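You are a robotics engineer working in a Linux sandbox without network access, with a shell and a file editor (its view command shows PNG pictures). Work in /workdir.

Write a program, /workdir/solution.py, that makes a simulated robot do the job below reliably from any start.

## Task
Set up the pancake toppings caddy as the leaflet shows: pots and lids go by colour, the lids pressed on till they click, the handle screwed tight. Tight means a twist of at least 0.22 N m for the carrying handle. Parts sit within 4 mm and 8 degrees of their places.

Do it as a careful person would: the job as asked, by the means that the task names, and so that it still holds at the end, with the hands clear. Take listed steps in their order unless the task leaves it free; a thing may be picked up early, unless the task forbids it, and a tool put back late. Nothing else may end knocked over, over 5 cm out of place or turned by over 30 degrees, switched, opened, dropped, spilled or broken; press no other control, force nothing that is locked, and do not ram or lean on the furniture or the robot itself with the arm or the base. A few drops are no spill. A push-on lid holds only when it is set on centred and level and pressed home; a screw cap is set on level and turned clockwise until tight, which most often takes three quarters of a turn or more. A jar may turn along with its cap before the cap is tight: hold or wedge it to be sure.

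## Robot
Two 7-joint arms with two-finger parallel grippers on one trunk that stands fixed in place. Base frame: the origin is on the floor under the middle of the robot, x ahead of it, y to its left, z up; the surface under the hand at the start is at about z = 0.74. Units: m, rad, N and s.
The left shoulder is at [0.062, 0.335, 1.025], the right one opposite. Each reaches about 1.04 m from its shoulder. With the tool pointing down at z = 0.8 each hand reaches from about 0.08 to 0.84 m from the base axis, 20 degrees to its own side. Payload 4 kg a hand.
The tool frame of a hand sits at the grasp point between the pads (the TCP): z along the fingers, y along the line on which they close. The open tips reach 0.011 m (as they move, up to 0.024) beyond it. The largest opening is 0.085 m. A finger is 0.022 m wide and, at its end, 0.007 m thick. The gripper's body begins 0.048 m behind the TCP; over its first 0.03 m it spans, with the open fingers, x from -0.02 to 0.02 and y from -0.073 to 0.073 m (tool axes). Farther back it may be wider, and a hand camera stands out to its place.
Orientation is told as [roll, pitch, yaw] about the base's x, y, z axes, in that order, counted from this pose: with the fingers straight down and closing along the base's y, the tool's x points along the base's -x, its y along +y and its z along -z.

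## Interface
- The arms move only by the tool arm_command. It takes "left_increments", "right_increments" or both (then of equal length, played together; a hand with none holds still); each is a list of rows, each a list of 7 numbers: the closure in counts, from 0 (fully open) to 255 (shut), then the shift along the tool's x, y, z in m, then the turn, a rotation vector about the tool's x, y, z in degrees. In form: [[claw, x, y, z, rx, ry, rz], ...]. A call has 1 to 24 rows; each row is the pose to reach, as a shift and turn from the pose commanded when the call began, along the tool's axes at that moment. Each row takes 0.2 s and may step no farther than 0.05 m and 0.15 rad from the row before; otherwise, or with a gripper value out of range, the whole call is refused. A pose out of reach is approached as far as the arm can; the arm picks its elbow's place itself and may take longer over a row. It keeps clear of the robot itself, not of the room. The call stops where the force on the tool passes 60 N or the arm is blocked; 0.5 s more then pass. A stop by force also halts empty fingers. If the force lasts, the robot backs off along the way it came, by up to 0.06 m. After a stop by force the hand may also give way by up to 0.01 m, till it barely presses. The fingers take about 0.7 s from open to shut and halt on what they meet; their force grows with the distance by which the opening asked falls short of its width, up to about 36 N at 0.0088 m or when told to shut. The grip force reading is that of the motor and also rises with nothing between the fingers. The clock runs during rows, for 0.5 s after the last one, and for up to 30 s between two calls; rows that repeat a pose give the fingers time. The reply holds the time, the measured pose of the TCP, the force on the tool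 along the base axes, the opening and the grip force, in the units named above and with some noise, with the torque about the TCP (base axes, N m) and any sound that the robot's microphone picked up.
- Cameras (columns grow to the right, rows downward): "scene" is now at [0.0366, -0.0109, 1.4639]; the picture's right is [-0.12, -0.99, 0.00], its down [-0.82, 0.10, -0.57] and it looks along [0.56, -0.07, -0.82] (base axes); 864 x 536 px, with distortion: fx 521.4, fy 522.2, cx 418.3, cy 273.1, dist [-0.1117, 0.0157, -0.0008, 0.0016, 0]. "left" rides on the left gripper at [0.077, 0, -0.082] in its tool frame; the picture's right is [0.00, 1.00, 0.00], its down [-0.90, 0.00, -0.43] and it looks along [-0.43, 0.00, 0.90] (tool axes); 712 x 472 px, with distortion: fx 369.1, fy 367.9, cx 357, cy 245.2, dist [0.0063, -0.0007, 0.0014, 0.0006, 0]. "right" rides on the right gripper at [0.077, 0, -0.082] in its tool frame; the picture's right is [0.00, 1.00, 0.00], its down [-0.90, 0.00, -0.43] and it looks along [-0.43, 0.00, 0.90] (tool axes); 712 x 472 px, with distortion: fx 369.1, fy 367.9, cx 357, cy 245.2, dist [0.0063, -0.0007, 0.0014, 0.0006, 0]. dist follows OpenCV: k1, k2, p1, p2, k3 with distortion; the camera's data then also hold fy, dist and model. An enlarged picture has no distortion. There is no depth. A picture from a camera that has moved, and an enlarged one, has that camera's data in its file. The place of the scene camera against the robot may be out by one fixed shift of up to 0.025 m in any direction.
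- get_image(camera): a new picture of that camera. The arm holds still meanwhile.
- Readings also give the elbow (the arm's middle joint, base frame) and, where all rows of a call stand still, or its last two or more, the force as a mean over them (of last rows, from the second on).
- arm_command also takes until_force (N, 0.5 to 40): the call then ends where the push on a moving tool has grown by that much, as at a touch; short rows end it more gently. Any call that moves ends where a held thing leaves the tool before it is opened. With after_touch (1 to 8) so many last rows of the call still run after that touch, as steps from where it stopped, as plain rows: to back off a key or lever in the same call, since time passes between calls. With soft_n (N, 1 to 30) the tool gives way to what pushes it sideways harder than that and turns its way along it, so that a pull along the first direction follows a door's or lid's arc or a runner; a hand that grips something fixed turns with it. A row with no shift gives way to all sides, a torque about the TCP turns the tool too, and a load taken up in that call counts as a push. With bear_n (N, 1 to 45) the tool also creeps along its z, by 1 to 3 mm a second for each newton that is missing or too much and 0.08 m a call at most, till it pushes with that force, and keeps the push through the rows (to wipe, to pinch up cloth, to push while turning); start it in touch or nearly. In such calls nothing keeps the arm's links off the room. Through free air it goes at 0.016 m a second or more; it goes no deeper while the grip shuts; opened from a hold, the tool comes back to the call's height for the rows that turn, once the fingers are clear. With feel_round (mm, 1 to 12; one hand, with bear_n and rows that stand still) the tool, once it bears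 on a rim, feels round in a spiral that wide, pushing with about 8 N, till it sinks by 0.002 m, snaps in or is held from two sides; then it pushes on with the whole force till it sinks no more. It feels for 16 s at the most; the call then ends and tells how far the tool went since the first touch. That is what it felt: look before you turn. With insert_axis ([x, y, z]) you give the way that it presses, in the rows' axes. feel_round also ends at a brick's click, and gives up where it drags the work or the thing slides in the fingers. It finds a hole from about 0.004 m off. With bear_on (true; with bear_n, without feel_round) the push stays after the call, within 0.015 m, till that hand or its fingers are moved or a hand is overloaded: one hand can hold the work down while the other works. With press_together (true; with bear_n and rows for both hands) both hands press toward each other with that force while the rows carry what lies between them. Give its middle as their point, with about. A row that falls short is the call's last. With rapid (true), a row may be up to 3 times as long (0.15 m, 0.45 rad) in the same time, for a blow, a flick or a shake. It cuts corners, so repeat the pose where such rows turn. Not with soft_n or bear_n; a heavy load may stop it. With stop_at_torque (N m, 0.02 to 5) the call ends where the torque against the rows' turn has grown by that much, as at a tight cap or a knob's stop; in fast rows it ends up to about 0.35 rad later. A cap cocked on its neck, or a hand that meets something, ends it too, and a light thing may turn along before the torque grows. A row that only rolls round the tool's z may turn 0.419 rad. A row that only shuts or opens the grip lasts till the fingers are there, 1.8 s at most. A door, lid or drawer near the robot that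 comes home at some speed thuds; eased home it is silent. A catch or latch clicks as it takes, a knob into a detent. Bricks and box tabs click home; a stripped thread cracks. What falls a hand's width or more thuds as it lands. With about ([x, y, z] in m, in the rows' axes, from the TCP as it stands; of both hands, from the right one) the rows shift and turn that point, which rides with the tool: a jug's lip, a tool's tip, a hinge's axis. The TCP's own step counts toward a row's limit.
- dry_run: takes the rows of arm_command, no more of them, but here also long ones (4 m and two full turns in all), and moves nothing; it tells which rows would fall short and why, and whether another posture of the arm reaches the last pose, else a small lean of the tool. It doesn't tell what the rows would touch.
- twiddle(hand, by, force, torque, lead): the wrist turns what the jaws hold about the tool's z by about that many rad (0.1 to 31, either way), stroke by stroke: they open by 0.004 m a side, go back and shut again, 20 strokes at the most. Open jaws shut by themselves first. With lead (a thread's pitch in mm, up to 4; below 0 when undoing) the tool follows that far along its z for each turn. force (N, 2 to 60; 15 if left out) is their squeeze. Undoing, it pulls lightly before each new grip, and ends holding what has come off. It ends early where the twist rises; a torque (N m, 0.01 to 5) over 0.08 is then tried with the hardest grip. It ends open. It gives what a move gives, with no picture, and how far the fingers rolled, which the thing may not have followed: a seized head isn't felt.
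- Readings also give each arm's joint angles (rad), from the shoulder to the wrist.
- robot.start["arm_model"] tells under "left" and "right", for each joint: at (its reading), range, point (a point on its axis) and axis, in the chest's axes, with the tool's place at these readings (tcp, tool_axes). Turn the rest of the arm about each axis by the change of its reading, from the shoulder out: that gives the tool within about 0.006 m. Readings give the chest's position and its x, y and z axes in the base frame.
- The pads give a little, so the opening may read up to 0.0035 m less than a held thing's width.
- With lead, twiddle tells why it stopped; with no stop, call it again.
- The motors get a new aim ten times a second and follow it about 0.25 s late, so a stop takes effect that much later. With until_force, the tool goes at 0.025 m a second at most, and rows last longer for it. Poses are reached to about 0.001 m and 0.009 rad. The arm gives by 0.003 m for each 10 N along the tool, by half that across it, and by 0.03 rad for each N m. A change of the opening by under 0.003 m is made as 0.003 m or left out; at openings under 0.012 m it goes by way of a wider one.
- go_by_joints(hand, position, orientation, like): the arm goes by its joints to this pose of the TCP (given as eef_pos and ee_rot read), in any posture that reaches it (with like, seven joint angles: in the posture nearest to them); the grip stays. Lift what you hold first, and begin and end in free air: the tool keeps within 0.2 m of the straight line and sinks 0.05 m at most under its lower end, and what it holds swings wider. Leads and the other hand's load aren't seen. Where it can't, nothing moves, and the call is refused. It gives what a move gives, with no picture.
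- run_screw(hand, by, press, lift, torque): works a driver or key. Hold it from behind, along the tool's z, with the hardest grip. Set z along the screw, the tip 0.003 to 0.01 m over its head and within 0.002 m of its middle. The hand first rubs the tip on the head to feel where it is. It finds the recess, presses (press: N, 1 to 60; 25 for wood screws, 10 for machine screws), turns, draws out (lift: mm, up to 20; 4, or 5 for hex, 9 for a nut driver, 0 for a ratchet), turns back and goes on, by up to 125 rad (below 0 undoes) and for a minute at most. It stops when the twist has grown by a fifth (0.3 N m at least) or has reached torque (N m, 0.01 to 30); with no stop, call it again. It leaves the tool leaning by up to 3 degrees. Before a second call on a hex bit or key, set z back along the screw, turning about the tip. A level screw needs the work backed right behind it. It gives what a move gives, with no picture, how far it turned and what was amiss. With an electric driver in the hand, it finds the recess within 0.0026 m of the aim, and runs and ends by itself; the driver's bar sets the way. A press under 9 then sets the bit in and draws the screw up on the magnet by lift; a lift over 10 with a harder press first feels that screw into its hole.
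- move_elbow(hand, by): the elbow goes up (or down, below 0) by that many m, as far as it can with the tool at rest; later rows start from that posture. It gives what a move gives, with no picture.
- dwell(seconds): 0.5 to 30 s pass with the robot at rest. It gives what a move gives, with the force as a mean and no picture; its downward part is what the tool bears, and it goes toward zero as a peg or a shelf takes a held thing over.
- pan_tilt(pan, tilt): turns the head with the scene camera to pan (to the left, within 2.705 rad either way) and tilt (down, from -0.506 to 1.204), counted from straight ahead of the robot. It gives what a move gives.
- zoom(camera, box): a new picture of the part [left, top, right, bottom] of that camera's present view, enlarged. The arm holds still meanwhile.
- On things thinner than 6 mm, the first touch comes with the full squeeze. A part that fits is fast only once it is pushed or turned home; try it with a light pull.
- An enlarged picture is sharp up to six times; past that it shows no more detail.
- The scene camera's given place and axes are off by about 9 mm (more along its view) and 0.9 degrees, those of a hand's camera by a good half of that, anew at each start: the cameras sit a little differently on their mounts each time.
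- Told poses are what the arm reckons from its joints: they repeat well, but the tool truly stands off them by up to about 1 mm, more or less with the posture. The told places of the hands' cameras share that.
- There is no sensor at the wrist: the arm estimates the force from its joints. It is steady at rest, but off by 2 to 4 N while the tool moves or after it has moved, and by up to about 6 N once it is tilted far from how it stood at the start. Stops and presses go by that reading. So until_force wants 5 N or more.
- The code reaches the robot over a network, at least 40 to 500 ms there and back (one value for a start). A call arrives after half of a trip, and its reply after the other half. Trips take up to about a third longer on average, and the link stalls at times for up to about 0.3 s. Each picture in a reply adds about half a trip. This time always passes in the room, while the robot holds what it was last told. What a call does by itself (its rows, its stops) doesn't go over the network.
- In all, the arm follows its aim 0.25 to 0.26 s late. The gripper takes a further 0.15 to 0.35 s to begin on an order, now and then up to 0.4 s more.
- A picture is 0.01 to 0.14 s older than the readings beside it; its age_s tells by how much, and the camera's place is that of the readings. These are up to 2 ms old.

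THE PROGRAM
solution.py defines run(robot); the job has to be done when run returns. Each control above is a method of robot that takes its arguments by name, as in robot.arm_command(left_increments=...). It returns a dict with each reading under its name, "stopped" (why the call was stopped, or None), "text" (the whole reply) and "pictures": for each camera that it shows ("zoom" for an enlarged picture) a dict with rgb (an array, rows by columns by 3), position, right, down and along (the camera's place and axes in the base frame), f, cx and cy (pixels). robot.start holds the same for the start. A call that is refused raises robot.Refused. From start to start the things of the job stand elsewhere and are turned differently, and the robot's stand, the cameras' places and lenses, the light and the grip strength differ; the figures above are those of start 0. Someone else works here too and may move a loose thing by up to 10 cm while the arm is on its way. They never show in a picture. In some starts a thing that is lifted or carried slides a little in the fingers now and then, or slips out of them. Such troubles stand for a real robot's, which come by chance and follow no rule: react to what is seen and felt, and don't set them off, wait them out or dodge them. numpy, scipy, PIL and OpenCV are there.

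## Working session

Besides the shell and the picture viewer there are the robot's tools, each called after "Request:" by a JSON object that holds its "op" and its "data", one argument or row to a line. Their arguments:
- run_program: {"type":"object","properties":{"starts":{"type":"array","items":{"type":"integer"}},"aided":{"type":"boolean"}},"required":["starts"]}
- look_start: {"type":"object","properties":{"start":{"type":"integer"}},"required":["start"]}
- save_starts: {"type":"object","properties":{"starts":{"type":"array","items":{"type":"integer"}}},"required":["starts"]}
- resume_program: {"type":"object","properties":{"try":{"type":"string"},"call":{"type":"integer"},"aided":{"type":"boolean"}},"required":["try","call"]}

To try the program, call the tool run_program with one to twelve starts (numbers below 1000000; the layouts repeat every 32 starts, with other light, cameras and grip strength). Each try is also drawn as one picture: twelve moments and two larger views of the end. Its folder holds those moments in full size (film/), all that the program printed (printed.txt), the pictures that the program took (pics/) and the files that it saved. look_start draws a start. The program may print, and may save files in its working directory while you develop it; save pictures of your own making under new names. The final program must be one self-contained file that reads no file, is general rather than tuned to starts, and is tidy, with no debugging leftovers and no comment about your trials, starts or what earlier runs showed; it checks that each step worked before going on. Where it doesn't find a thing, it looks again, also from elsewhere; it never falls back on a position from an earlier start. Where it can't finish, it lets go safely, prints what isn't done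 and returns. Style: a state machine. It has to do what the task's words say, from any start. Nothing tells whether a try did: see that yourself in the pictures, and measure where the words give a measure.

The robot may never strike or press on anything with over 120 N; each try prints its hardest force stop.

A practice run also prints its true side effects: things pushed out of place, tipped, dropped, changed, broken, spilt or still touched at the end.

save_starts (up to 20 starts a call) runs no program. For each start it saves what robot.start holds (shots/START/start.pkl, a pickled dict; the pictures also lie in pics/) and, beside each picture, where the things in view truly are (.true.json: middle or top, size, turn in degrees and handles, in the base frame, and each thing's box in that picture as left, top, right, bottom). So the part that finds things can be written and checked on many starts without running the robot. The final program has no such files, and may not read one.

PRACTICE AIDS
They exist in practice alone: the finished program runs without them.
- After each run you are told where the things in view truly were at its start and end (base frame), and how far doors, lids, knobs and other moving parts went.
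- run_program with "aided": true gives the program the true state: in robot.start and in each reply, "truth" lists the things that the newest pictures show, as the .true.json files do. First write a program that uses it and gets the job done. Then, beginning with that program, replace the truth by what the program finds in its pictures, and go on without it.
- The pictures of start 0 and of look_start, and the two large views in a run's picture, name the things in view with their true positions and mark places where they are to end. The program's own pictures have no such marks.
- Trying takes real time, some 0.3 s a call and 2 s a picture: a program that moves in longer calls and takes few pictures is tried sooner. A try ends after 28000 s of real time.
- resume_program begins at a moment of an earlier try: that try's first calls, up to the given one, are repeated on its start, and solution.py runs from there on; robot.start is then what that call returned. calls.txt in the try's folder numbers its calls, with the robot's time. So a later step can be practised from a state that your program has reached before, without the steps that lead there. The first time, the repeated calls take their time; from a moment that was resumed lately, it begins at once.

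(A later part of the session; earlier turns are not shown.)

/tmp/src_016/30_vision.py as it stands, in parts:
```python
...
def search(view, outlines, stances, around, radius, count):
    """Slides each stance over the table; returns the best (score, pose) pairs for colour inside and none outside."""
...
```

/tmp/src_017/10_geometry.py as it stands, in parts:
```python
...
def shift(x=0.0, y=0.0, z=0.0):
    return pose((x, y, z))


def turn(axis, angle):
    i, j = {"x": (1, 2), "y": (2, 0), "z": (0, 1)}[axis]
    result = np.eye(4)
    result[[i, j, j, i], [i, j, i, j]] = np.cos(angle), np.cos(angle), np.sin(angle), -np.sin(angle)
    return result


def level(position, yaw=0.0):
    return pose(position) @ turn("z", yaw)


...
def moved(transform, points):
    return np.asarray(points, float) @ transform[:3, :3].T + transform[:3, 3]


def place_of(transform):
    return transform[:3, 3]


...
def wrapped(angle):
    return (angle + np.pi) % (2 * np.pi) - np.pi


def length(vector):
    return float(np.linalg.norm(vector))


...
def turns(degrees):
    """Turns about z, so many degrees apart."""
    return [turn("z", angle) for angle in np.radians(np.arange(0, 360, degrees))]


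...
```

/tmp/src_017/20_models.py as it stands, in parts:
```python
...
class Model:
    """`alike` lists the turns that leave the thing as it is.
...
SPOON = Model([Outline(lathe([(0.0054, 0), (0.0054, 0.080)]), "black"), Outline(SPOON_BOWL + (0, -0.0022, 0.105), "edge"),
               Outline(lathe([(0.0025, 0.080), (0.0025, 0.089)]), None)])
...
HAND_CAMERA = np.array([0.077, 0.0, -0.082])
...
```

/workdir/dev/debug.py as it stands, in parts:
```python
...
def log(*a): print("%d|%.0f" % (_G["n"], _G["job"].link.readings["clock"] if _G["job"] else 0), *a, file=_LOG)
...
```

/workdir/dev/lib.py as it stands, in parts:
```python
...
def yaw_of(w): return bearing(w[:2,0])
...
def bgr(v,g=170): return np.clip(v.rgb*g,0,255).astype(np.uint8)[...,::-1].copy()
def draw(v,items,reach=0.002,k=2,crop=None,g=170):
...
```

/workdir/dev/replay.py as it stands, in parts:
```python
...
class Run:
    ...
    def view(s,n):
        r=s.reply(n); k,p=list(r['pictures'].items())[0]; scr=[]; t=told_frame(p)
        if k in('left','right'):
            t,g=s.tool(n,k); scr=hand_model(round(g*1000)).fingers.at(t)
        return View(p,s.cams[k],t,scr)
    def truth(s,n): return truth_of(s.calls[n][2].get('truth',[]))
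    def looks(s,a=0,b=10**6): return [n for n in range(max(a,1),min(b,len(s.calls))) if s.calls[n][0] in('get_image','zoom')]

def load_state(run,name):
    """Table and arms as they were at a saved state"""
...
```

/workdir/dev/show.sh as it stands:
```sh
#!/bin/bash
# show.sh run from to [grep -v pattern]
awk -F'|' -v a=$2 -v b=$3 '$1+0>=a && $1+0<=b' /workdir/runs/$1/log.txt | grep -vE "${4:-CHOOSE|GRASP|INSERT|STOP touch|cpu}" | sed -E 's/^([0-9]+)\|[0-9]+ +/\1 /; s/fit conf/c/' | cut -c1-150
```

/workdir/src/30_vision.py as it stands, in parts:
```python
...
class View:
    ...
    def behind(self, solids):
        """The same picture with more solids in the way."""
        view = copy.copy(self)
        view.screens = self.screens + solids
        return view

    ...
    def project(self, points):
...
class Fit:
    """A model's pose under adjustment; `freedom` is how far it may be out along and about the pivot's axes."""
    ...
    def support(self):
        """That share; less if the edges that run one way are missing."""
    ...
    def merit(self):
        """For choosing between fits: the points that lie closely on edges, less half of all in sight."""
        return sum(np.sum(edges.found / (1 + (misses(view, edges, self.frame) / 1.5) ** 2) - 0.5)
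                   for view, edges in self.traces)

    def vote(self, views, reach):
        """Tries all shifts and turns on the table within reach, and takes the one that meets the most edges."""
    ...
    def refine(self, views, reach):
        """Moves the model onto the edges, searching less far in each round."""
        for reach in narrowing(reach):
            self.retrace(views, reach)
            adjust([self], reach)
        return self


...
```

```bash
cd /workdir; for r in 018_start1 018_start3 018_start9; do echo == $r; n=$(grep -m1 "DROPPED spoon" runs/$r/log.txt | cut -d'|' -f1); dev/show.sh $r $n 9999 "STOP touch|cpu|c leaf|c spoon r|INSERT|c deck|SURVEY|RECOVER|GRASP|lean|hold" | head -48; done
```

```text
== 018_start1
460 DROPPED spoon 6/33 (632.2 456.2 768.0)
460 TROUBLE practice drop
464 c leaflet 0.88/181 (0.0 0.0 0.0)0.0d 
464 c spoon rack 0.98/115 (0.2 0.5 -0.0)0.1d 
464 c deck 0.88/149 (0.0 -0.3 -0.0)0.1d T(0.3 0.2 -0.5)-0.1d
464 cand spoon None 0.86/43@(640.6 461.7)C(-0.7 1.2 -0.6) tilt 88/90 z6 0.59/44@(565.6 474.8) 0.56/45@(369.9 -563.4)
471 exam spoon 0.2 (574.4 449.8) True (579.2 470.5 745.4) C(-1.8 -0.5 -0.6) tilt 90/90 z6
477 exam spoon 0.06 (579.2 470.5) True (579.7 471.1 745.4) C(-1.3 0.1 -0.6) tilt 90/90 z6
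477 CHOOSE spoon 
481 c spoon rack 0.80/359 (-0.6 -0.5 0.0)0.1d 
488 c spoon rack 0.85/261 (0.5 -0.2 0.0)0.1d 
488 c spoon rack 0.83/619 (-0.2 0.2 0.0)0.0d 
491 CARRY spoon held (0.5 0.0 0.4)0.0d gap 10.8
495 DROPPED spoon 13/33 (578.2 339.0 768.0)
495 TROUBLE practice drop
499 c leaflet 0.88/181 (-0.1 -0.2 0.0)0.1d 
499 c spoon rack 0.99/119 (0.3 0.4 -0.0)0.0d 
499 c deck 0.88/150 (-0.0 0.0 -0.0)0.0d T(0.2 0.2 -0.5)-0.1d
499 cand spoon None 0.91/45@(569.8 338.2)C(-1.5 -0.5 -0.6) tilt 89/90 z6 0.73/45@(445.1 -562.0) 0.58/45@(370.1 -563.1)
505 exam spoon 0.2 (561.2 296.5) True (553.0 279.8 745.4) C(-1.0 -0.2 -0.6) tilt 90/90 z6
512 exam spoon 0.06 (553.0 279.8) True (552.9 279.7 745.4) C(-1.1 -0.3 -0.6) tilt 90/90 z6
512 cand spoon None 0.77/43@(638.7 460.9)C(-2.4 1.4 -0.6) tilt 89/90 z6 0.73/45@(445.1 -562.0) 0.64/44@(564.4 474.1)
518 exam spoon 0.2 (561.2 296.5) True (579.6 471.4 745.4) C(-1.4 0.4 -0.6) tilt 90/90 z6
524 exam spoon 0.06 (579.6 471.4) True (579.4 471.8 745.4) C(-1.6 0.8 -0.6) tilt 90/90 z6
524 CHOOSE spoon 
531 exam spoon 0.06 (552.9 279.7) True (552.9 279.9 745.4) C(-1.1 -0.1 -0.6) tilt 90/90 z6
534 c spoon 0.92/120 (0.2 -0.1 -2.1)2.3d C(-1.2 -0.1 -2.1) tilt 90/90 z6
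534 TROUBLE no grip gets it to its place
540 c leaflet 0.90/181 (-0.4 0.1 0.0)0.1d 
540 c spoon rack 0.98/119 (-0.0 -0.0 -0.0)0.1d 
540 c deck 0.88/150 (0.0 0.0 -0.0)0.0d T(0.3 0.2 -0.5)-0.1d
540 cand spoon None 0.91/45@(569.7 338.3)C(-1.5 -0.5 -0.6) tilt 89/90 z6 0.64/44@(403.3 -561.5) 0.64/44@(459.0 -562.5)
546 exam spoon 0.2 (545.5 252.3) True (553.1 280.6 745.4) C(-0.9 0.6 -0.6) tilt 90/90 z6
553 exam spoon 0.06 (553.1 280.6) True (552.8 279.6 745.4) C(-1.2 -0.4 -0.6) tilt 90/90 z6
553 cand spoon None 0.77/43@(637.8 460.7)C(-3.4 1.3 -0.6) tilt 90/90 z6 0.64/44@(403.3 -561.5) 0.64/44@(459.0 -562.5)
559 exam spoon 0.2 (545.5 252.3) False [([0.581, 0.471, 0.746], 90), ([0.554, 0.28, 0.746], 90), ([0.745, 0.344, 0.809], 0), ([0.752, 0.295, 0.809], 0
559 cand spoon 0.2 0.38/147@(459.0 146.8)C(-36.3 -150.6 -0.8) tilt 92/90 z6 0.43/171@(493.2 144.9) 0.31/156@(561.2 120.6)
566 exam spoon 0.2 (577.6 472.3) True (579.4 470.6 745.4) C(-1.6 -0.4 -0.6) tilt 90/90 z6
573 exam spoon 0.06 (579.4 470.6) True (579.4 471.8 745.4) C(-1.6 0.8 -0.6) tilt 90/90 z6
573 CHOOSE spoon 
580 exam spoon 0.06 (552.8 279.6) True (553.0 280.1 745.4) C(-1.0 0.1 -0.6) tilt 90/90 z6
583 c spoon 0.97/120 (0.0 0.0 -1.6)2.2d C(-1.3 0.2 -2.2) tilt 90/90 z6
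583 TROUBLE no grip gets it to its place
589 c leaflet 0.88/181 (0.6 0.2 0.0)0.4d 
589 c spoon rack 0.99/119 (0.0 -0.0 -0.0)0.1d 
589 c deck 0.86/150 (-0.0 -0.0 -0.0)0.0d T(0.3 0.2 -0.5)-0.1d
589 cand spoon None 0.93/45@(569.8 338.3)C(-1.4 -0.5 -0.6) tilt 89/90 z6 0.66/44@(402.9 -562.7) 0.62/45@(370.1 -563.3)
595 exam spoon 0.2 (545.5 252.7) True (553.4 280.9 745.4) C(-0.6 0.9 -0.6) tilt 90/90 z6
== 018_start3
512 DROPPED spoon 6/31 (648.8 408.3 768.0)
512 TROUBLE practice drop
516 c leaflet 0.84/178 (0.0 -0.2 0.0)0.2d 
516 c spoon rack 1.00/108 (-0.0 1.4 -0.0)0.0d 
516 c deck 0.87/118 (0.8 0.2 -0.0)0.0d T(0.1 -0.1 -0.5)-0.1d
516 cand spoon None 1.00/43@(677.4 393.7)C(-0.6 0.8 -0.6) tilt 88/90 z6 0.69/42@(599.9 409.4) 0.73/44@(342.8 -561.6)
522 exam spoon 0.2 (588.9 405.3) True (616.7 404.0 745.4) C(-1.3 -1.0 -0.6) tilt 90/90 z6
528 exam spoon 0.06 (616.7 404.0) True (616.8 404.1 745.4) C(-1.2 -0.9 -0.6) tilt 90/90 z6
528 CHOOSE spoon 
535 exam spoon 0.06 (616.8 404.1) True (616.6 403.9 745.4) C(-1.4 -1.1 -0.6) tilt 90/90 z6
538 c spoon 0.65/124 (0.3 -0.4 -0.0)4.2d C(-1.0 -1.1 -0.0) tilt 89/90 z6
545 c spoon 0.87/163 (-1.1 0.3 -1.7)4.6d C(-2.2 -1.0 -1.6) tilt 89/90 z6
545 c spoon 0.80/284 (0.2 -0.0 0.1)0.8d C(-2.0 -1.0 -1.5) tilt 89/90 z6
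548 CARRY spoon held (-1.4 0.0 1.7)0.0d gap 10.6
558 RELEASE spoon at (-0.0 -0.6 -0.6)0.1d F[ 0.2  1.4 -0.6]
564 c spoon 0.90/212 (1.0 -0.1 -4.0)6.2d C(-0.8 -1.1 -1.7) tilt 87/90 z6
564 spin True -30.2 true [-30.0]
564 CHOOSE spoon 
568 c spoon rack 0.80/324 (-0.3 -2.3 0.0)0.0d 
575 c spoon rack 0.87/204 (-0.0 1.2 0.0)0.2d 
575 c spoon rack 0.84/530 (0.0 -0.8 0.0)0.1d 
578 CARRY spoon held (1.1 0.0 0.8)0.0d gap 10.6
581 c deck 0.99/149 (-0.9 -0.4 -0.0)0.1d T(-0.8 -0.5 -0.5)-0.3d
589 RELEASE spoon at (0.3 0.8 -0.0)0.5d F[ 0.8  0.7 -0.1]
596 c deck 0.85/290 (0.1 0.1 -0.0)0.2d T(-0.7 -0.4 -0.5)-0.1d
596 spin True 78.3 true [78.0]
596 CHOOSE spoon 
600 c spoon rack 0.83/274 (-0.0 0.2 0.0)0.0d 
607 c spoon rack 0.91/196 (-0.1 0.2 0.0)0.0d 
607 c spoon rack 0.86/471 (0.0 -0.2 0.0)0.0d 
610 CARRY spoon held (-0.1 0.0 -0.5)0.0d gap 10.6
613 c deck 0.96/169 (0.5 0.9 0.0)0.0d T(-0.2 0.5 -0.5)-0.1d
621 RELEASE spoon at (-0.7 -0.4 -0.0)0.3d F[1.1 0.4 1.3]
628 c deck 0.97/417 (-0.8 -0.5 -0.0)0.1d T(-1.0 -0.0 -0.5)-0.0d
628 spin True 78.5 true [77.0]
628 CHOOSE spoon 
629 DRAG spoon 
629 TROUBLE no grip gets it to its place
632 c leaflet 0.87/178 (0.0 0.4 0.0)0.3d 
632 c spoon rack 1.00/115 (0.3 1.4 -0.0)0.0d 
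632 c deck 0.87/114 (1.0 -0.1 -0.0)0.0d T(0.0 -0.1 -0.5)-0.0d
632 cand spoon None 0.87/45@(572.5 292.8)C(-1.2 -0.6 -0.7) tilt 89/90 z6 0.86/44@(327.7 -561.7) 0.80/44@(395.8 -560.7)
638 exam spoon 0.2 (588.9 405.3) True (540.0 239.7 745.4) C(-2.0 -1.3 -0.6) tilt 90/90 z6
644 exam spoon 0.06 (540.0 239.7) True (541.2 240.4 745.4) C(-0.8 -0.6 -0.6) tilt 90/90 z6
644 CHOOSE spoon 
651 exam spoon 0.06 (541.2 240.4) True (541.1 240.0 745.4) C(-0.9 -1.0 -0.6) tilt 90/90 z6
654 c spoon 0.79/104 (2.0 0.3 -2.5)3.6d C(0.2 -0.2 -2.1) tilt 89/90 z6
654 TROUBLE no grip gets it to its place
== 018_start9
484 DROPPED spoon 5/8 (640.1 140.7 827.5)
484 TROUBLE practice drop
488 c leaflet 0.88/180 (-0.2 -0.1 0.0)0.1d 
488 c spoon rack 0.97/114 (0.4 0.3 -0.0)0.1d 
488 c deck 0.80/128 (0.2 0.2 -0.0)0.0d T(0.5 0.0 -0.5)-0.3d
488 cand spoon None 1.00/22@(901.5 -513.6)C(319.8 -656.1 -56.7) tilt 90/29 z62 0.90/31@(640.5 174.3) 0.57/49@(241.3 -513.1)
495 exam spoon 0.2 (636.5 119.3) True (643.4 146.3 796.0) C(0.4 4.3 -6.0) tilt 22/29 z62
502 exam spoon 0.06 (643.4 146.3) False [([0.667, 0.398, 0.809], 0), ([0.664, 0.348, 0.809], 0), ([0.661, 0.298, 0.809], 0), ([0.643, 0.142, 0.802], 2
502 c spoon 0.41/238 (-5.0 -12.0 -0.0)2.0d C(-3.8 -7.8 -6.0) tilt 22/29 z62
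514 exam spoon 0.2 (698.8 155.7) False [([0.667, 0.398, 0.809], 0), ([0.664, 0.348, 0.809], 0), ([0.661, 0.298, 0.809], 0), ([0.643, 0.142, 0.802], 29
514 cand spoon 0.2 0.39/187@(525.3 154.1)C(-56.7 7.4 -58.2) tilt 87/29 z62 0.42/201@(538.1 152.8) 0.35/171@(525.8 155.3)
522 exam spoon 0.2 (302.5 -510.6) True (509.0 -519.6 745.4) C(-134.0 -661.6 -56.6) tilt 90/29 z62
528 exam spoon 0.06 (509.0 -519.6) False [([0.667, 0.398, 0.809], 0), ([0.664, 0.348, 0.809], 0), ([0.661, 0.298, 0.809], 0), ([0.643, 0.142, 0.802], 
528 c spoon 0.29/345 (-9.1 1.3 -7.6)6.4d C(-143.3 -656.0 -59.3) tilt 85/29 z62
535 exam spoon 0.2 (450.0 300.0) False [([0.667, 0.398, 0.809], 0), ([0.664, 0.348, 0.809], 0), ([0.661, 0.298, 0.809], 0), ([0.643, 0.142, 0.802], 29
535 cand spoon 0.2 0.47/99@(571.5 156.7)C(-10.7 7.8 -58.8) tilt 89/29 z62 0.46/104@(551.1 158.9) 0.35/141@(536.6 159.1)
535 CHOOSE spoon 
539 c spoon rack 0.92/317 (-0.4 -0.5 0.0)0.1d 
545 c spoon rack 1.00/256 (0.0 -0.1 0.0)0.0d 
545 c spoon rack 0.96/575 (-0.0 0.0 0.0)0.0d 
548 CARRY spoon held (-0.3 0.0 0.0)0.0d gap 10.9
550 c deck 0.97/152 (-0.4 -0.4 -0.0)0.2d T(0.1 -0.4 -0.5)-0.1d
558 RELEASE spoon at (0.9 -0.1 -0.6)0.1d F[ 0.5 -2.1 -0.1]
564 c deck 0.85/375 (0.2 0.3 -0.0)0.1d T(0.3 -0.0 -0.5)-0.2d
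564 spin True -95.5 true [-96.0]
564 CHOOSE spoon 
567 c spoon rack 0.92/294 (0.0 0.5 0.0)0.0d 
574 c spoon rack 0.99/186 (-0.2 -0.9 0.0)0.1d 
574 c spoon rack 0.91/482 (0.1 0.4 0.0)0.1d 
577 CARRY spoon held (1.6 0.0 -0.1)0.0d gap 10.9
580 DROPPED spoon 7/17 (572.0 268.2 768.0)
580 TROUBLE practice drop
584 c leaflet 0.87/180 (0.2 0.0 0.0)0.1d 
584 c spoon rack 0.99/123 (0.3 0.5 -0.0)0.1d 
584 c deck 0.85/125 (0.2 0.1 -0.0)0.1d T(0.5 0.1 -0.5)-0.3d
584 cand spoon None 1.00/16@(648.7 218.0)C(36.9 6.6 -36.5) tilt 89/59 z42 0.91/45@(579.6 285.4) 0.60/44@(530.2 223.2)
590 exam spoon 0.2 (552.4 225.4) True (653.4 165.9 783.1) C(0.4 -0.1 1.1) tilt 58/59 z42
597 exam spoon 0.06 (653.4 165.9) True (653.2 165.9 784.1) C(0.2 -0.1 2.1) tilt 57/59 z42
597 cand spoon None 1.00/22@(903.4 -512.6)C(328.6 -632.8 -69.6) tilt 90/0 z75 0.91/45@(579.6 285.4) 0.70/43@(974.4 -514.9)
604 exam spoon 0.2 (552.4 225.4) True (542.2 239.4 745.4) C(0.2 1.4 -0.6) tilt 90/90 z6
610 exam spoon 0.06 (542.2 239.4) True (541.5 236.9 745.4) C(-0.5 -1.1 -0.6) tilt 90/90 z6
610 CHOOSE spoon 
617 exam spoon 0.06 (541.5 236.9) True (541.5 237.0 745.4) C(-0.5 -1.0 -0.6) tilt 90/90 z6
619 c spoon 0.71/109 (0.3 0.5 -1.6)4.3d C(-0.3 -0.3 -1.3) tilt 89/90 z6
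619 TROUBLE no grip gets it to its place
623 c leaflet 0.87/180 (-0.1 0.1 0.0)0.0d 
623 c spoon rack 0.99/120 (-0.0 -0.0 -0.0)0.0d 
623 c deck 0.85/121 (-0.0 0.0 -0.0)0.0d T(0.4 0.1 -0.5)-0.3d
```

```bash
cd /workdir && cat > dev/t47.py <<'EOF'
exec(open('/workdir/dev/replay.py').read())
R=Run(sys.argv[1]); a,b=int(sys.argv[2]),int(sys.argv[3])
ims=[cv2.resize(bgr(R.view(n)),(534,354)) for n in R.looks(a,b+1)]; print(R.looks(a,b+1))
while len(ims)%3: ims.append(ims[0]*0)
cv2.imwrite('/tmp/a.png',np.vstack([np.hstack(ims[i:i+3]) for i in range(0,len(ims),3)]))
EOF
python3 dev/t47.py 018_start9 489 502; dev/show.sh 018_start14 1 9999 "STOP touch|cpu|c leaf|c spoon r|INSERT|c deck|SURVEY|RECOVER|GRASP|lean|hold|cand" | sed -n '/DROPPED spoon/,$p' | head -70
```

```text
[490, 493, 495, 497, 499, 502]
488 DROPPED spoon 17/29 (446.6 180.3 768.0)
488 TROUBLE practice drop
493 c leaflet 0.89/187 (0.1 0.0 0.0)0.1d 
493 c spoon rack 0.98/130 (0.5 1.3 -0.0)0.3d 
493 c deck 0.86/145 (0.1 0.4 0.0)0.2d T(0.6 -0.6 -0.5)-0.2d
499 exam spoon 0.2 (460.3 121.9) True (397.4 151.8 745.4) C(0.4 -1.2 -0.6) tilt 90/90 z6
505 exam spoon 0.06 (397.4 151.8) True (397.0 152.2 745.4) C(0.0 -0.8 -0.6) tilt 90/90 z6
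505 CHOOSE spoon 
512 exam spoon 0.06 (397.0 152.2) True (397.1 152.3 745.4) C(0.1 -0.7 -0.6) tilt 90/90 z6
515 c spoon 0.63/106 (2.1 -0.7 -0.3)1.9d C(1.0 -1.1 -0.0) tilt 89/90 z6
519 c spoon 0.78/95 (-2.0 -0.4 0.7)15.0d C(0.1 -1.8 0.5) tilt 89/90 z6
519 c spoon 0.80/199 (0.1 1.0 -0.2)1.4d C(0.3 -0.8 -0.0) tilt 90/90 z6
522 CARRY spoon held (0.9 0.0 1.0)0.0d gap 10.9
525 c spoon rack 0.95/135 (-0.8 -0.1 0.0)0.2d 
533 RELEASE spoon at (-0.2 -0.2 0.9)0.4d F[-2.4  1.2 -1.2]
539 c spoon rack 0.91/802 (0.1 0.0 0.0)0.0d 
539 spin True 145.7 true [156.0]
539 CHOOSE spoon 
542 c spoon rack 0.84/330 (0.1 0.6 0.0)0.0d 
547 c spoon rack 0.85/311 (0.2 -0.2 0.0)0.0d 
547 c spoon rack 0.85/642 (-0.1 0.1 0.0)0.0d 
550 CARRY spoon held (-0.1 0.0 -0.0)0.0d gap 10.9
552 c deck 0.98/148 (0.2 0.4 0.0)0.3d T(0.8 -0.1 -0.5)0.1d
558 RELEASE spoon at (-0.4 -0.4 0.1)0.3d F[ 1.  -0.1 -0.3]
565 c deck 0.85/314 (-0.5 -0.8 0.0)0.0d T(0.2 -1.0 -0.5)0.1d
565 spin True 101.9 true [101.0]
565 TROUBLE it faces the wrong way
569 c leaflet 0.87/187 (-0.3 0.0 0.0)0.2d 
569 c spoon rack 0.99/129 (0.5 -0.1 -0.0)0.1d 
569 c deck 0.86/145 (0.4 0.5 0.0)0.2d T(0.6 -0.5 -0.5)-0.1d
569 CHOOSE spoon 
573 c deck 0.93/164 (0.5 0.0 0.0)0.2d T(1.2 -0.5 -0.5)0.1d
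580 c deck 0.95/134 (-0.5 0.3 0.0)0.1d T(0.7 -0.2 -0.5)0.2d
580 c deck 0.93/297 (0.1 -0.0 0.0)0.1d T(0.7 -0.2 -0.5)0.1d
583 CARRY spoon held (-0.2 0.0 0.7)0.0d gap 10.9
585 c deck 0.99/148 (0.3 -0.1 0.0)0.1d T(1.1 -0.3 -0.5)0.2d
589 RELEASE spoon at (0.2 -0.0 -0.2)0.2d F[-0.4  0.9  0.9]
596 c deck 0.71/311 (-0.2 -0.9 0.0)0.5d T(0.9 -1.2 -0.5)-0.2d
596 spin True 92.8 true [90.0]
596 CHOOSE spoon 
600 c spoon rack 0.76/323 (-0.3 -0.3 0.0)0.2d 
607 c spoon rack 0.75/243 (0.0 2.2 0.0)0.0d 
607 c spoon rack 0.72/566 (-0.0 -0.1 0.0)0.0d 
610 CARRY spoon held (2.1 0.0 0.6)0.0d gap 10.9
613 c deck 0.92/175 (-0.0 1.1 0.0)0.4d T(0.8 -0.1 -0.5)0.1d
621 RELEASE spoon at (-0.2 -1.9 -0.2)0.3d F[-2.  -2.6  0.7]
628 c deck 0.90/458 (-0.2 0.2 0.0)0.3d T(0.6 0.1 -0.5)0.5d
628 spin True -94.8 true [87.0]
628 TROUBLE it faces the wrong way
631 c leaflet 0.86/187 (0.2 0.2 0.0)0.1d 
631 c spoon rack 0.99/133 (0.3 -2.0 -0.0)0.1d 
631 c deck 0.87/140 (0.0 -0.5 0.0)0.6d T(0.7 -0.4 -0.5)-0.1d
631 CHOOSE spoon 
634 c deck 0.95/154 (-0.7 0.0 -0.0)0.2d T(-0.1 -0.4 -0.5)0.1d
638 c deck 0.87/145 (-0.1 -0.2 -0.0)0.1d T(-0.2 -0.6 -0.5)0.2d
638 c deck 0.93/309 (0.0 0.0 -0.0)0.0d T(-0.1 -0.5 -0.5)0.1d
641 CARRY spoon held (-0.3 0.0 -0.1)0.0d gap 10.9
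644 c deck 1.00/168 (0.5 0.1 -0.0)0.1d T(0.3 -0.5 -0.5)0.0d
651 RELEASE spoon at (0.1 -0.4 -0.2)0.4d F[-2.4  1.9  1.4]
657 c deck 0.99/435 (-0.4 0.0 -0.0)0.2d T(-0.1 -0.5 -0.5)0.2d
657 spin True -85.4 true [-86.0]
657 TROUBLE it faces the wrong way
659 c leaflet 0.91/187 (0.1 -0.1 0.0)0.1d 
659 c spoon rack 0.99/134 (0.0 -0.1 -0.0)0.0d 
659 c deck 0.86/140 (0.7 0.1 0.0)0.3d T(0.6 -0.3 -0.5)-0.1d
659 CHOOSE spoon 
663 c deck 1.00/187 (-0.5 -0.2 -0.0)0.2d T(0.1 -0.6 -0.5)0.0d
670 c deck 0.99/116 (-0.2 0.0 -0.0)0.0d T(-0.1 -0.5 -0.5)0.0d
670 c deck 0.96/302 (0.1 -0.0 -0.0)0.0d T(-0.0 -0.5 -0.5)0.0d
673 CARRY spoon held (-0.3 0.0 0.3)0.0d gap 10.9
```

View /tmp/a.png

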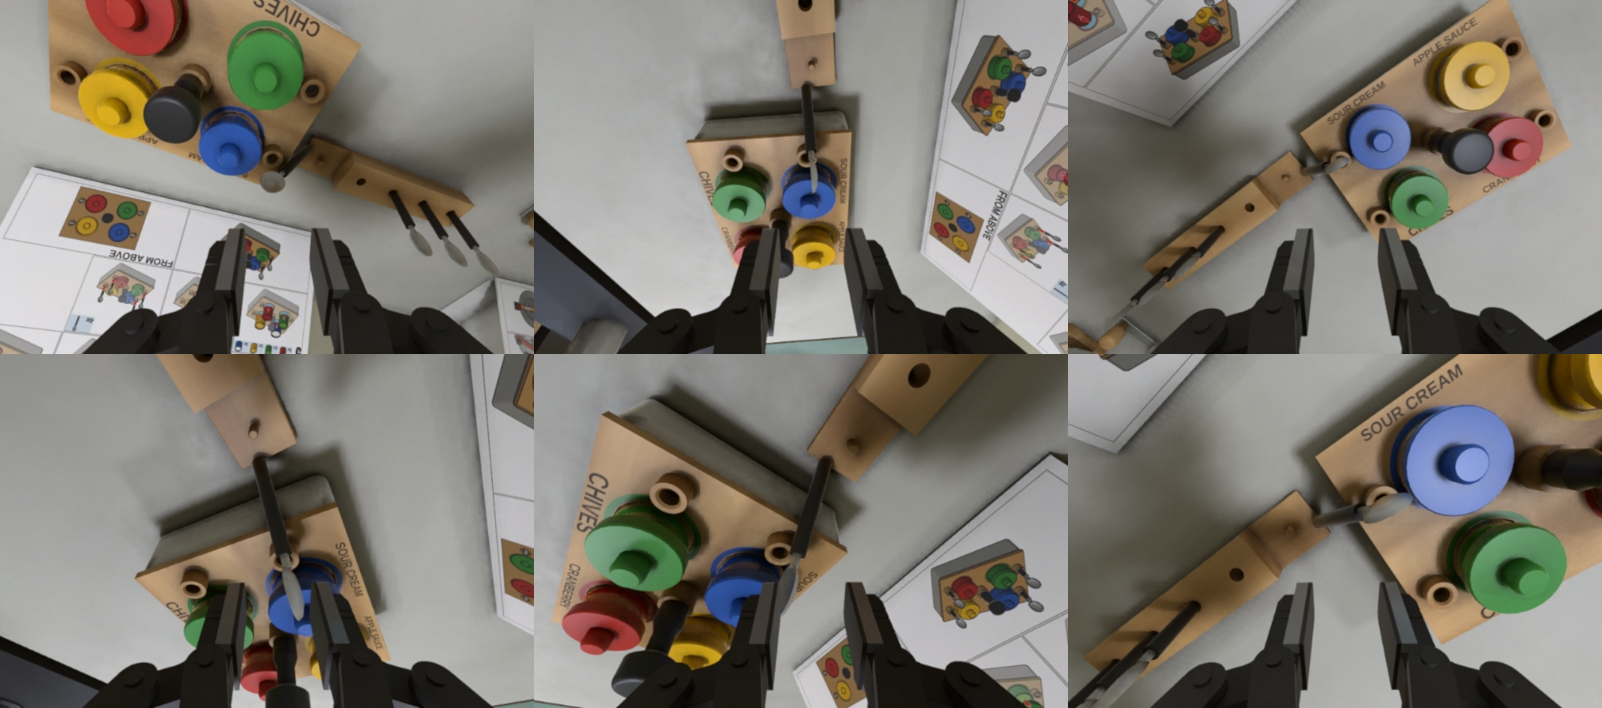

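```bash
cd /workdir && cat > dev/t48.py <<'EOF'
exec(open('/workdir/dev/replay.py').read())
rows=[]
for run,n in (('018_start14',539),('018_start14',596),('018_start14',628)):
    R=Run(run); ns=R.looks(n-8,n+1)[-2:]; views=[R.view(k) for k in ns]
    m=re.search(r'\n%d\|\d+ +spin True (\S+) true \[(\S+)\]'%n,R.log); true=float(m.group(2))
    c=moved(views[0].carrier,HAND_CAMERA+0.155*np.array([-0.35,0,0.937]))
    w=min(R.truth(n)['topping spoon'],key=lambda w:length(w[:2,3]-c[:2])); print(w[:3,3],true)
    row=[]
    for way in (0,np.pi):
        f=Fit(SPOON,w@turn('z',way),(0.001,0.001,0.0003,0,0,0.5)).refine(views,0.003); print(n,np.degrees(yaw_of(f.where)).round(1),f.merit.round(1),f.support.round(2),delta if 0 else (place_of(f.where)-place_of(w))*1000)
        for v in views:
            im=draw(v,[(f.outlines,f.frame)],k=3,reach=0.001); p=(v.project(moved(w,(0,0,0.1)))*3).astype(int)
            row.append(im[max(p[1]-150,0):p[1]+150,p[0]-150:p[0]+150])
    rows.append(np.hstack(row))
cv2.imwrite('/tmp/a.png',np.vstack(rows))
EOF
python3 dev/t48.py
```

```text
[0.707 0.213 0.748] 156.0
539 155.2 21.3 0.91 [-0.3805 -0.3326  0.002 ]
539 -21.0 6.1 0.69 [-0.5965 -0.0838  0.0005]
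[0.516 0.017 0.754] 90.0
596 89.5 2.6 0.59 [-0.2328 -0.8754  0.2953]
596 -85.3 -19.5 0.44 [ 0.9671 -0.7045 -0.0127]
[ 0.517 -0.173  0.754] 87.0
628 93.5 -26.9 0.42 [0.3735 0.2739 0.0395]
628 -94.5 -18.6 0.46 [1.2569 0.2579 0.0109]
```

View /tmp/a.png

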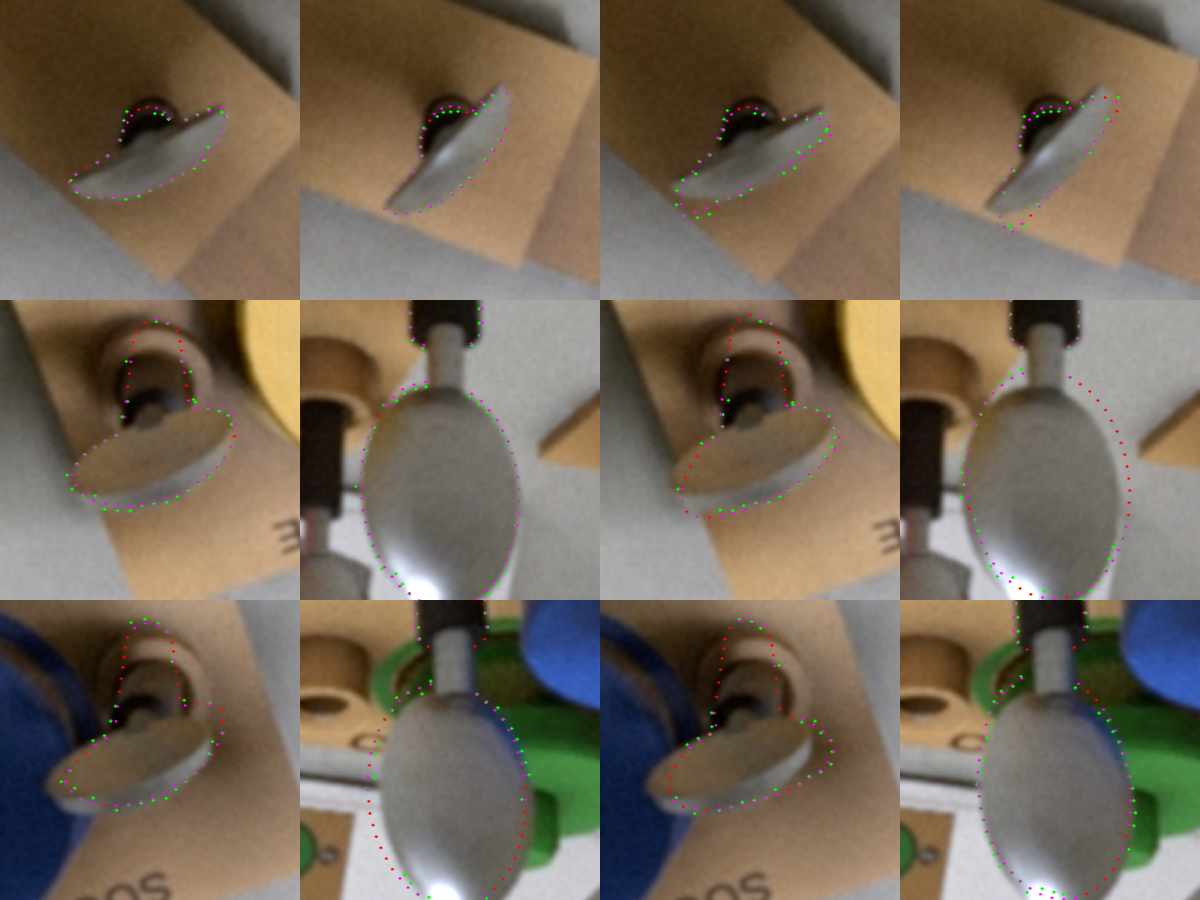

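```bash
cd /workdir && cat > dev/t49.py <<'EOF'
exec(open('/workdir/dev/replay.py').read())
import time
cases=[]
for run in sorted(glob.glob('/workdir/runs/01[78]_*')):
    run=os.path.basename(run); R=None
    for m in re.finditer(r'\n(\d+)\|\d+ +spin (\w+) (\S+) true \[(\S+)\]',open(f'/workdir/runs/{run}/log.txt').read()):
        n=int(m.group(1)); st=glob.glob(f'/workdir/runs/{run}/state_{n}_*.pkl')
        if not st: continue
        R=R or Run(run); t,arms,part=load_state(run,os.path.basename(st[0])[6:-4])
        if not part.holder: continue
        views=[R.view(k) for k in R.looks(n-12,n+1)[-2:]]
        cases.append((run,n,t.solids(part),part.where,views,float(m.group(4)),float(m.group(3))))
print(len(cases))
BOWL=Model([SPOON.outlines[1]],bodies=[s.points for s in SPOON.solids])
def variant(model,where,views,step,tilt,vote):
    fits=[]
    for way in turns(step):
        f=Fit(model,where@way,(0.002,0.002,0.0003,tilt,tilt,0.3),pivot=None if tilt else level(moved(where,(0,0,0.105))))
        if vote: f.freedom[5]=0.001; f.vote(views,0.004); f.freedom[5]=0.3
        fits.append(f.refine(views,0.002 if vote else 0.003))
    return max(fits,key=lambda f:f.merit)
for name,args in dict(tilt=(SPOON,30,0.02,0),tiltvote=(SPOON,20,0.02,1),bowl=(BOWL,30,0,0),bowlvote=(BOWL,20,0,1)).items():
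    out=[];neg=[]; t0=time.time()
    for run,n,solids,where,views,true,old in cases:
        vs=[v.behind(solids) for v in views]; w=where@turn('z',0.17)
        f=variant(args[0],w,vs,*args[1:]); out.append((np.degrees(wrapped(yaw_of(f.where)-np.radians(true))),f.support))
        neg.append(variant(args[0],w@shift(0.018,0.018),vs,*args[1:]).support)
    out=np.array(out); print(name,'%.1fs'%((time.time()-t0)/len(cases)/2),'\n err',out[:,0].round().astype(int),'\n sup',np.sort(out[:,1])[:8].round(2),'neg',np.sort(neg)[-6:].round(2))
print('old',[round(np.degrees(wrapped(np.radians(c[6]-c[5])))) for c in cases])
EOF
python3 dev/t49.py
```

```text
20
tilt 0.5s 
 err [ 0  0  0 -3  0  0  0  0  3  0  0  0  0  2  0  1  0 -1  0 -1] 
 sup [0.8  0.8  0.81 0.82 0.86 0.88 0.89 0.89] neg [0.34 0.35 0.38 0.38 0.41 0.41]
tiltvote 0.6s 
 err [   1    0    8   -2    5   -1    1    3 -176   -1    4    8    0    3  177    0    2   -5    1    0] 
 sup [0.61 0.64 0.67 0.71 0.73 0.75 0.8  0.8 ] neg [0.38 0.38 0.38 0.4  0.41 0.47]
bowl 0.4s 
 err [ 0  0  0 -1 -1 -1  0  3  2  0  0  0  0  2  0  1 -1 -1  0 -1] 
 sup [0.87 0.89 0.95 0.95 0.95 0.96 0.98 0.98] neg [0.51 0.53 0.57 0.58 0.59 0.6 ]
bowlvote 0.5s 
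 err [   0    0    0    0   -1   -1    0    4 -176    0    0    0    0    1    0    0    2    0    0    1] 
 sup [0.83 0.89 0.93 0.93 0.95 0.95 0.96 0.96] neg [0.55 0.56 0.59 0.61 0.62 0.66]
old [0, 0, 0, 1, 0, -10, 1, 3, 178, 1, 0, 0, 0, 2, 0, 1, 0, 0, 0, -1]
```

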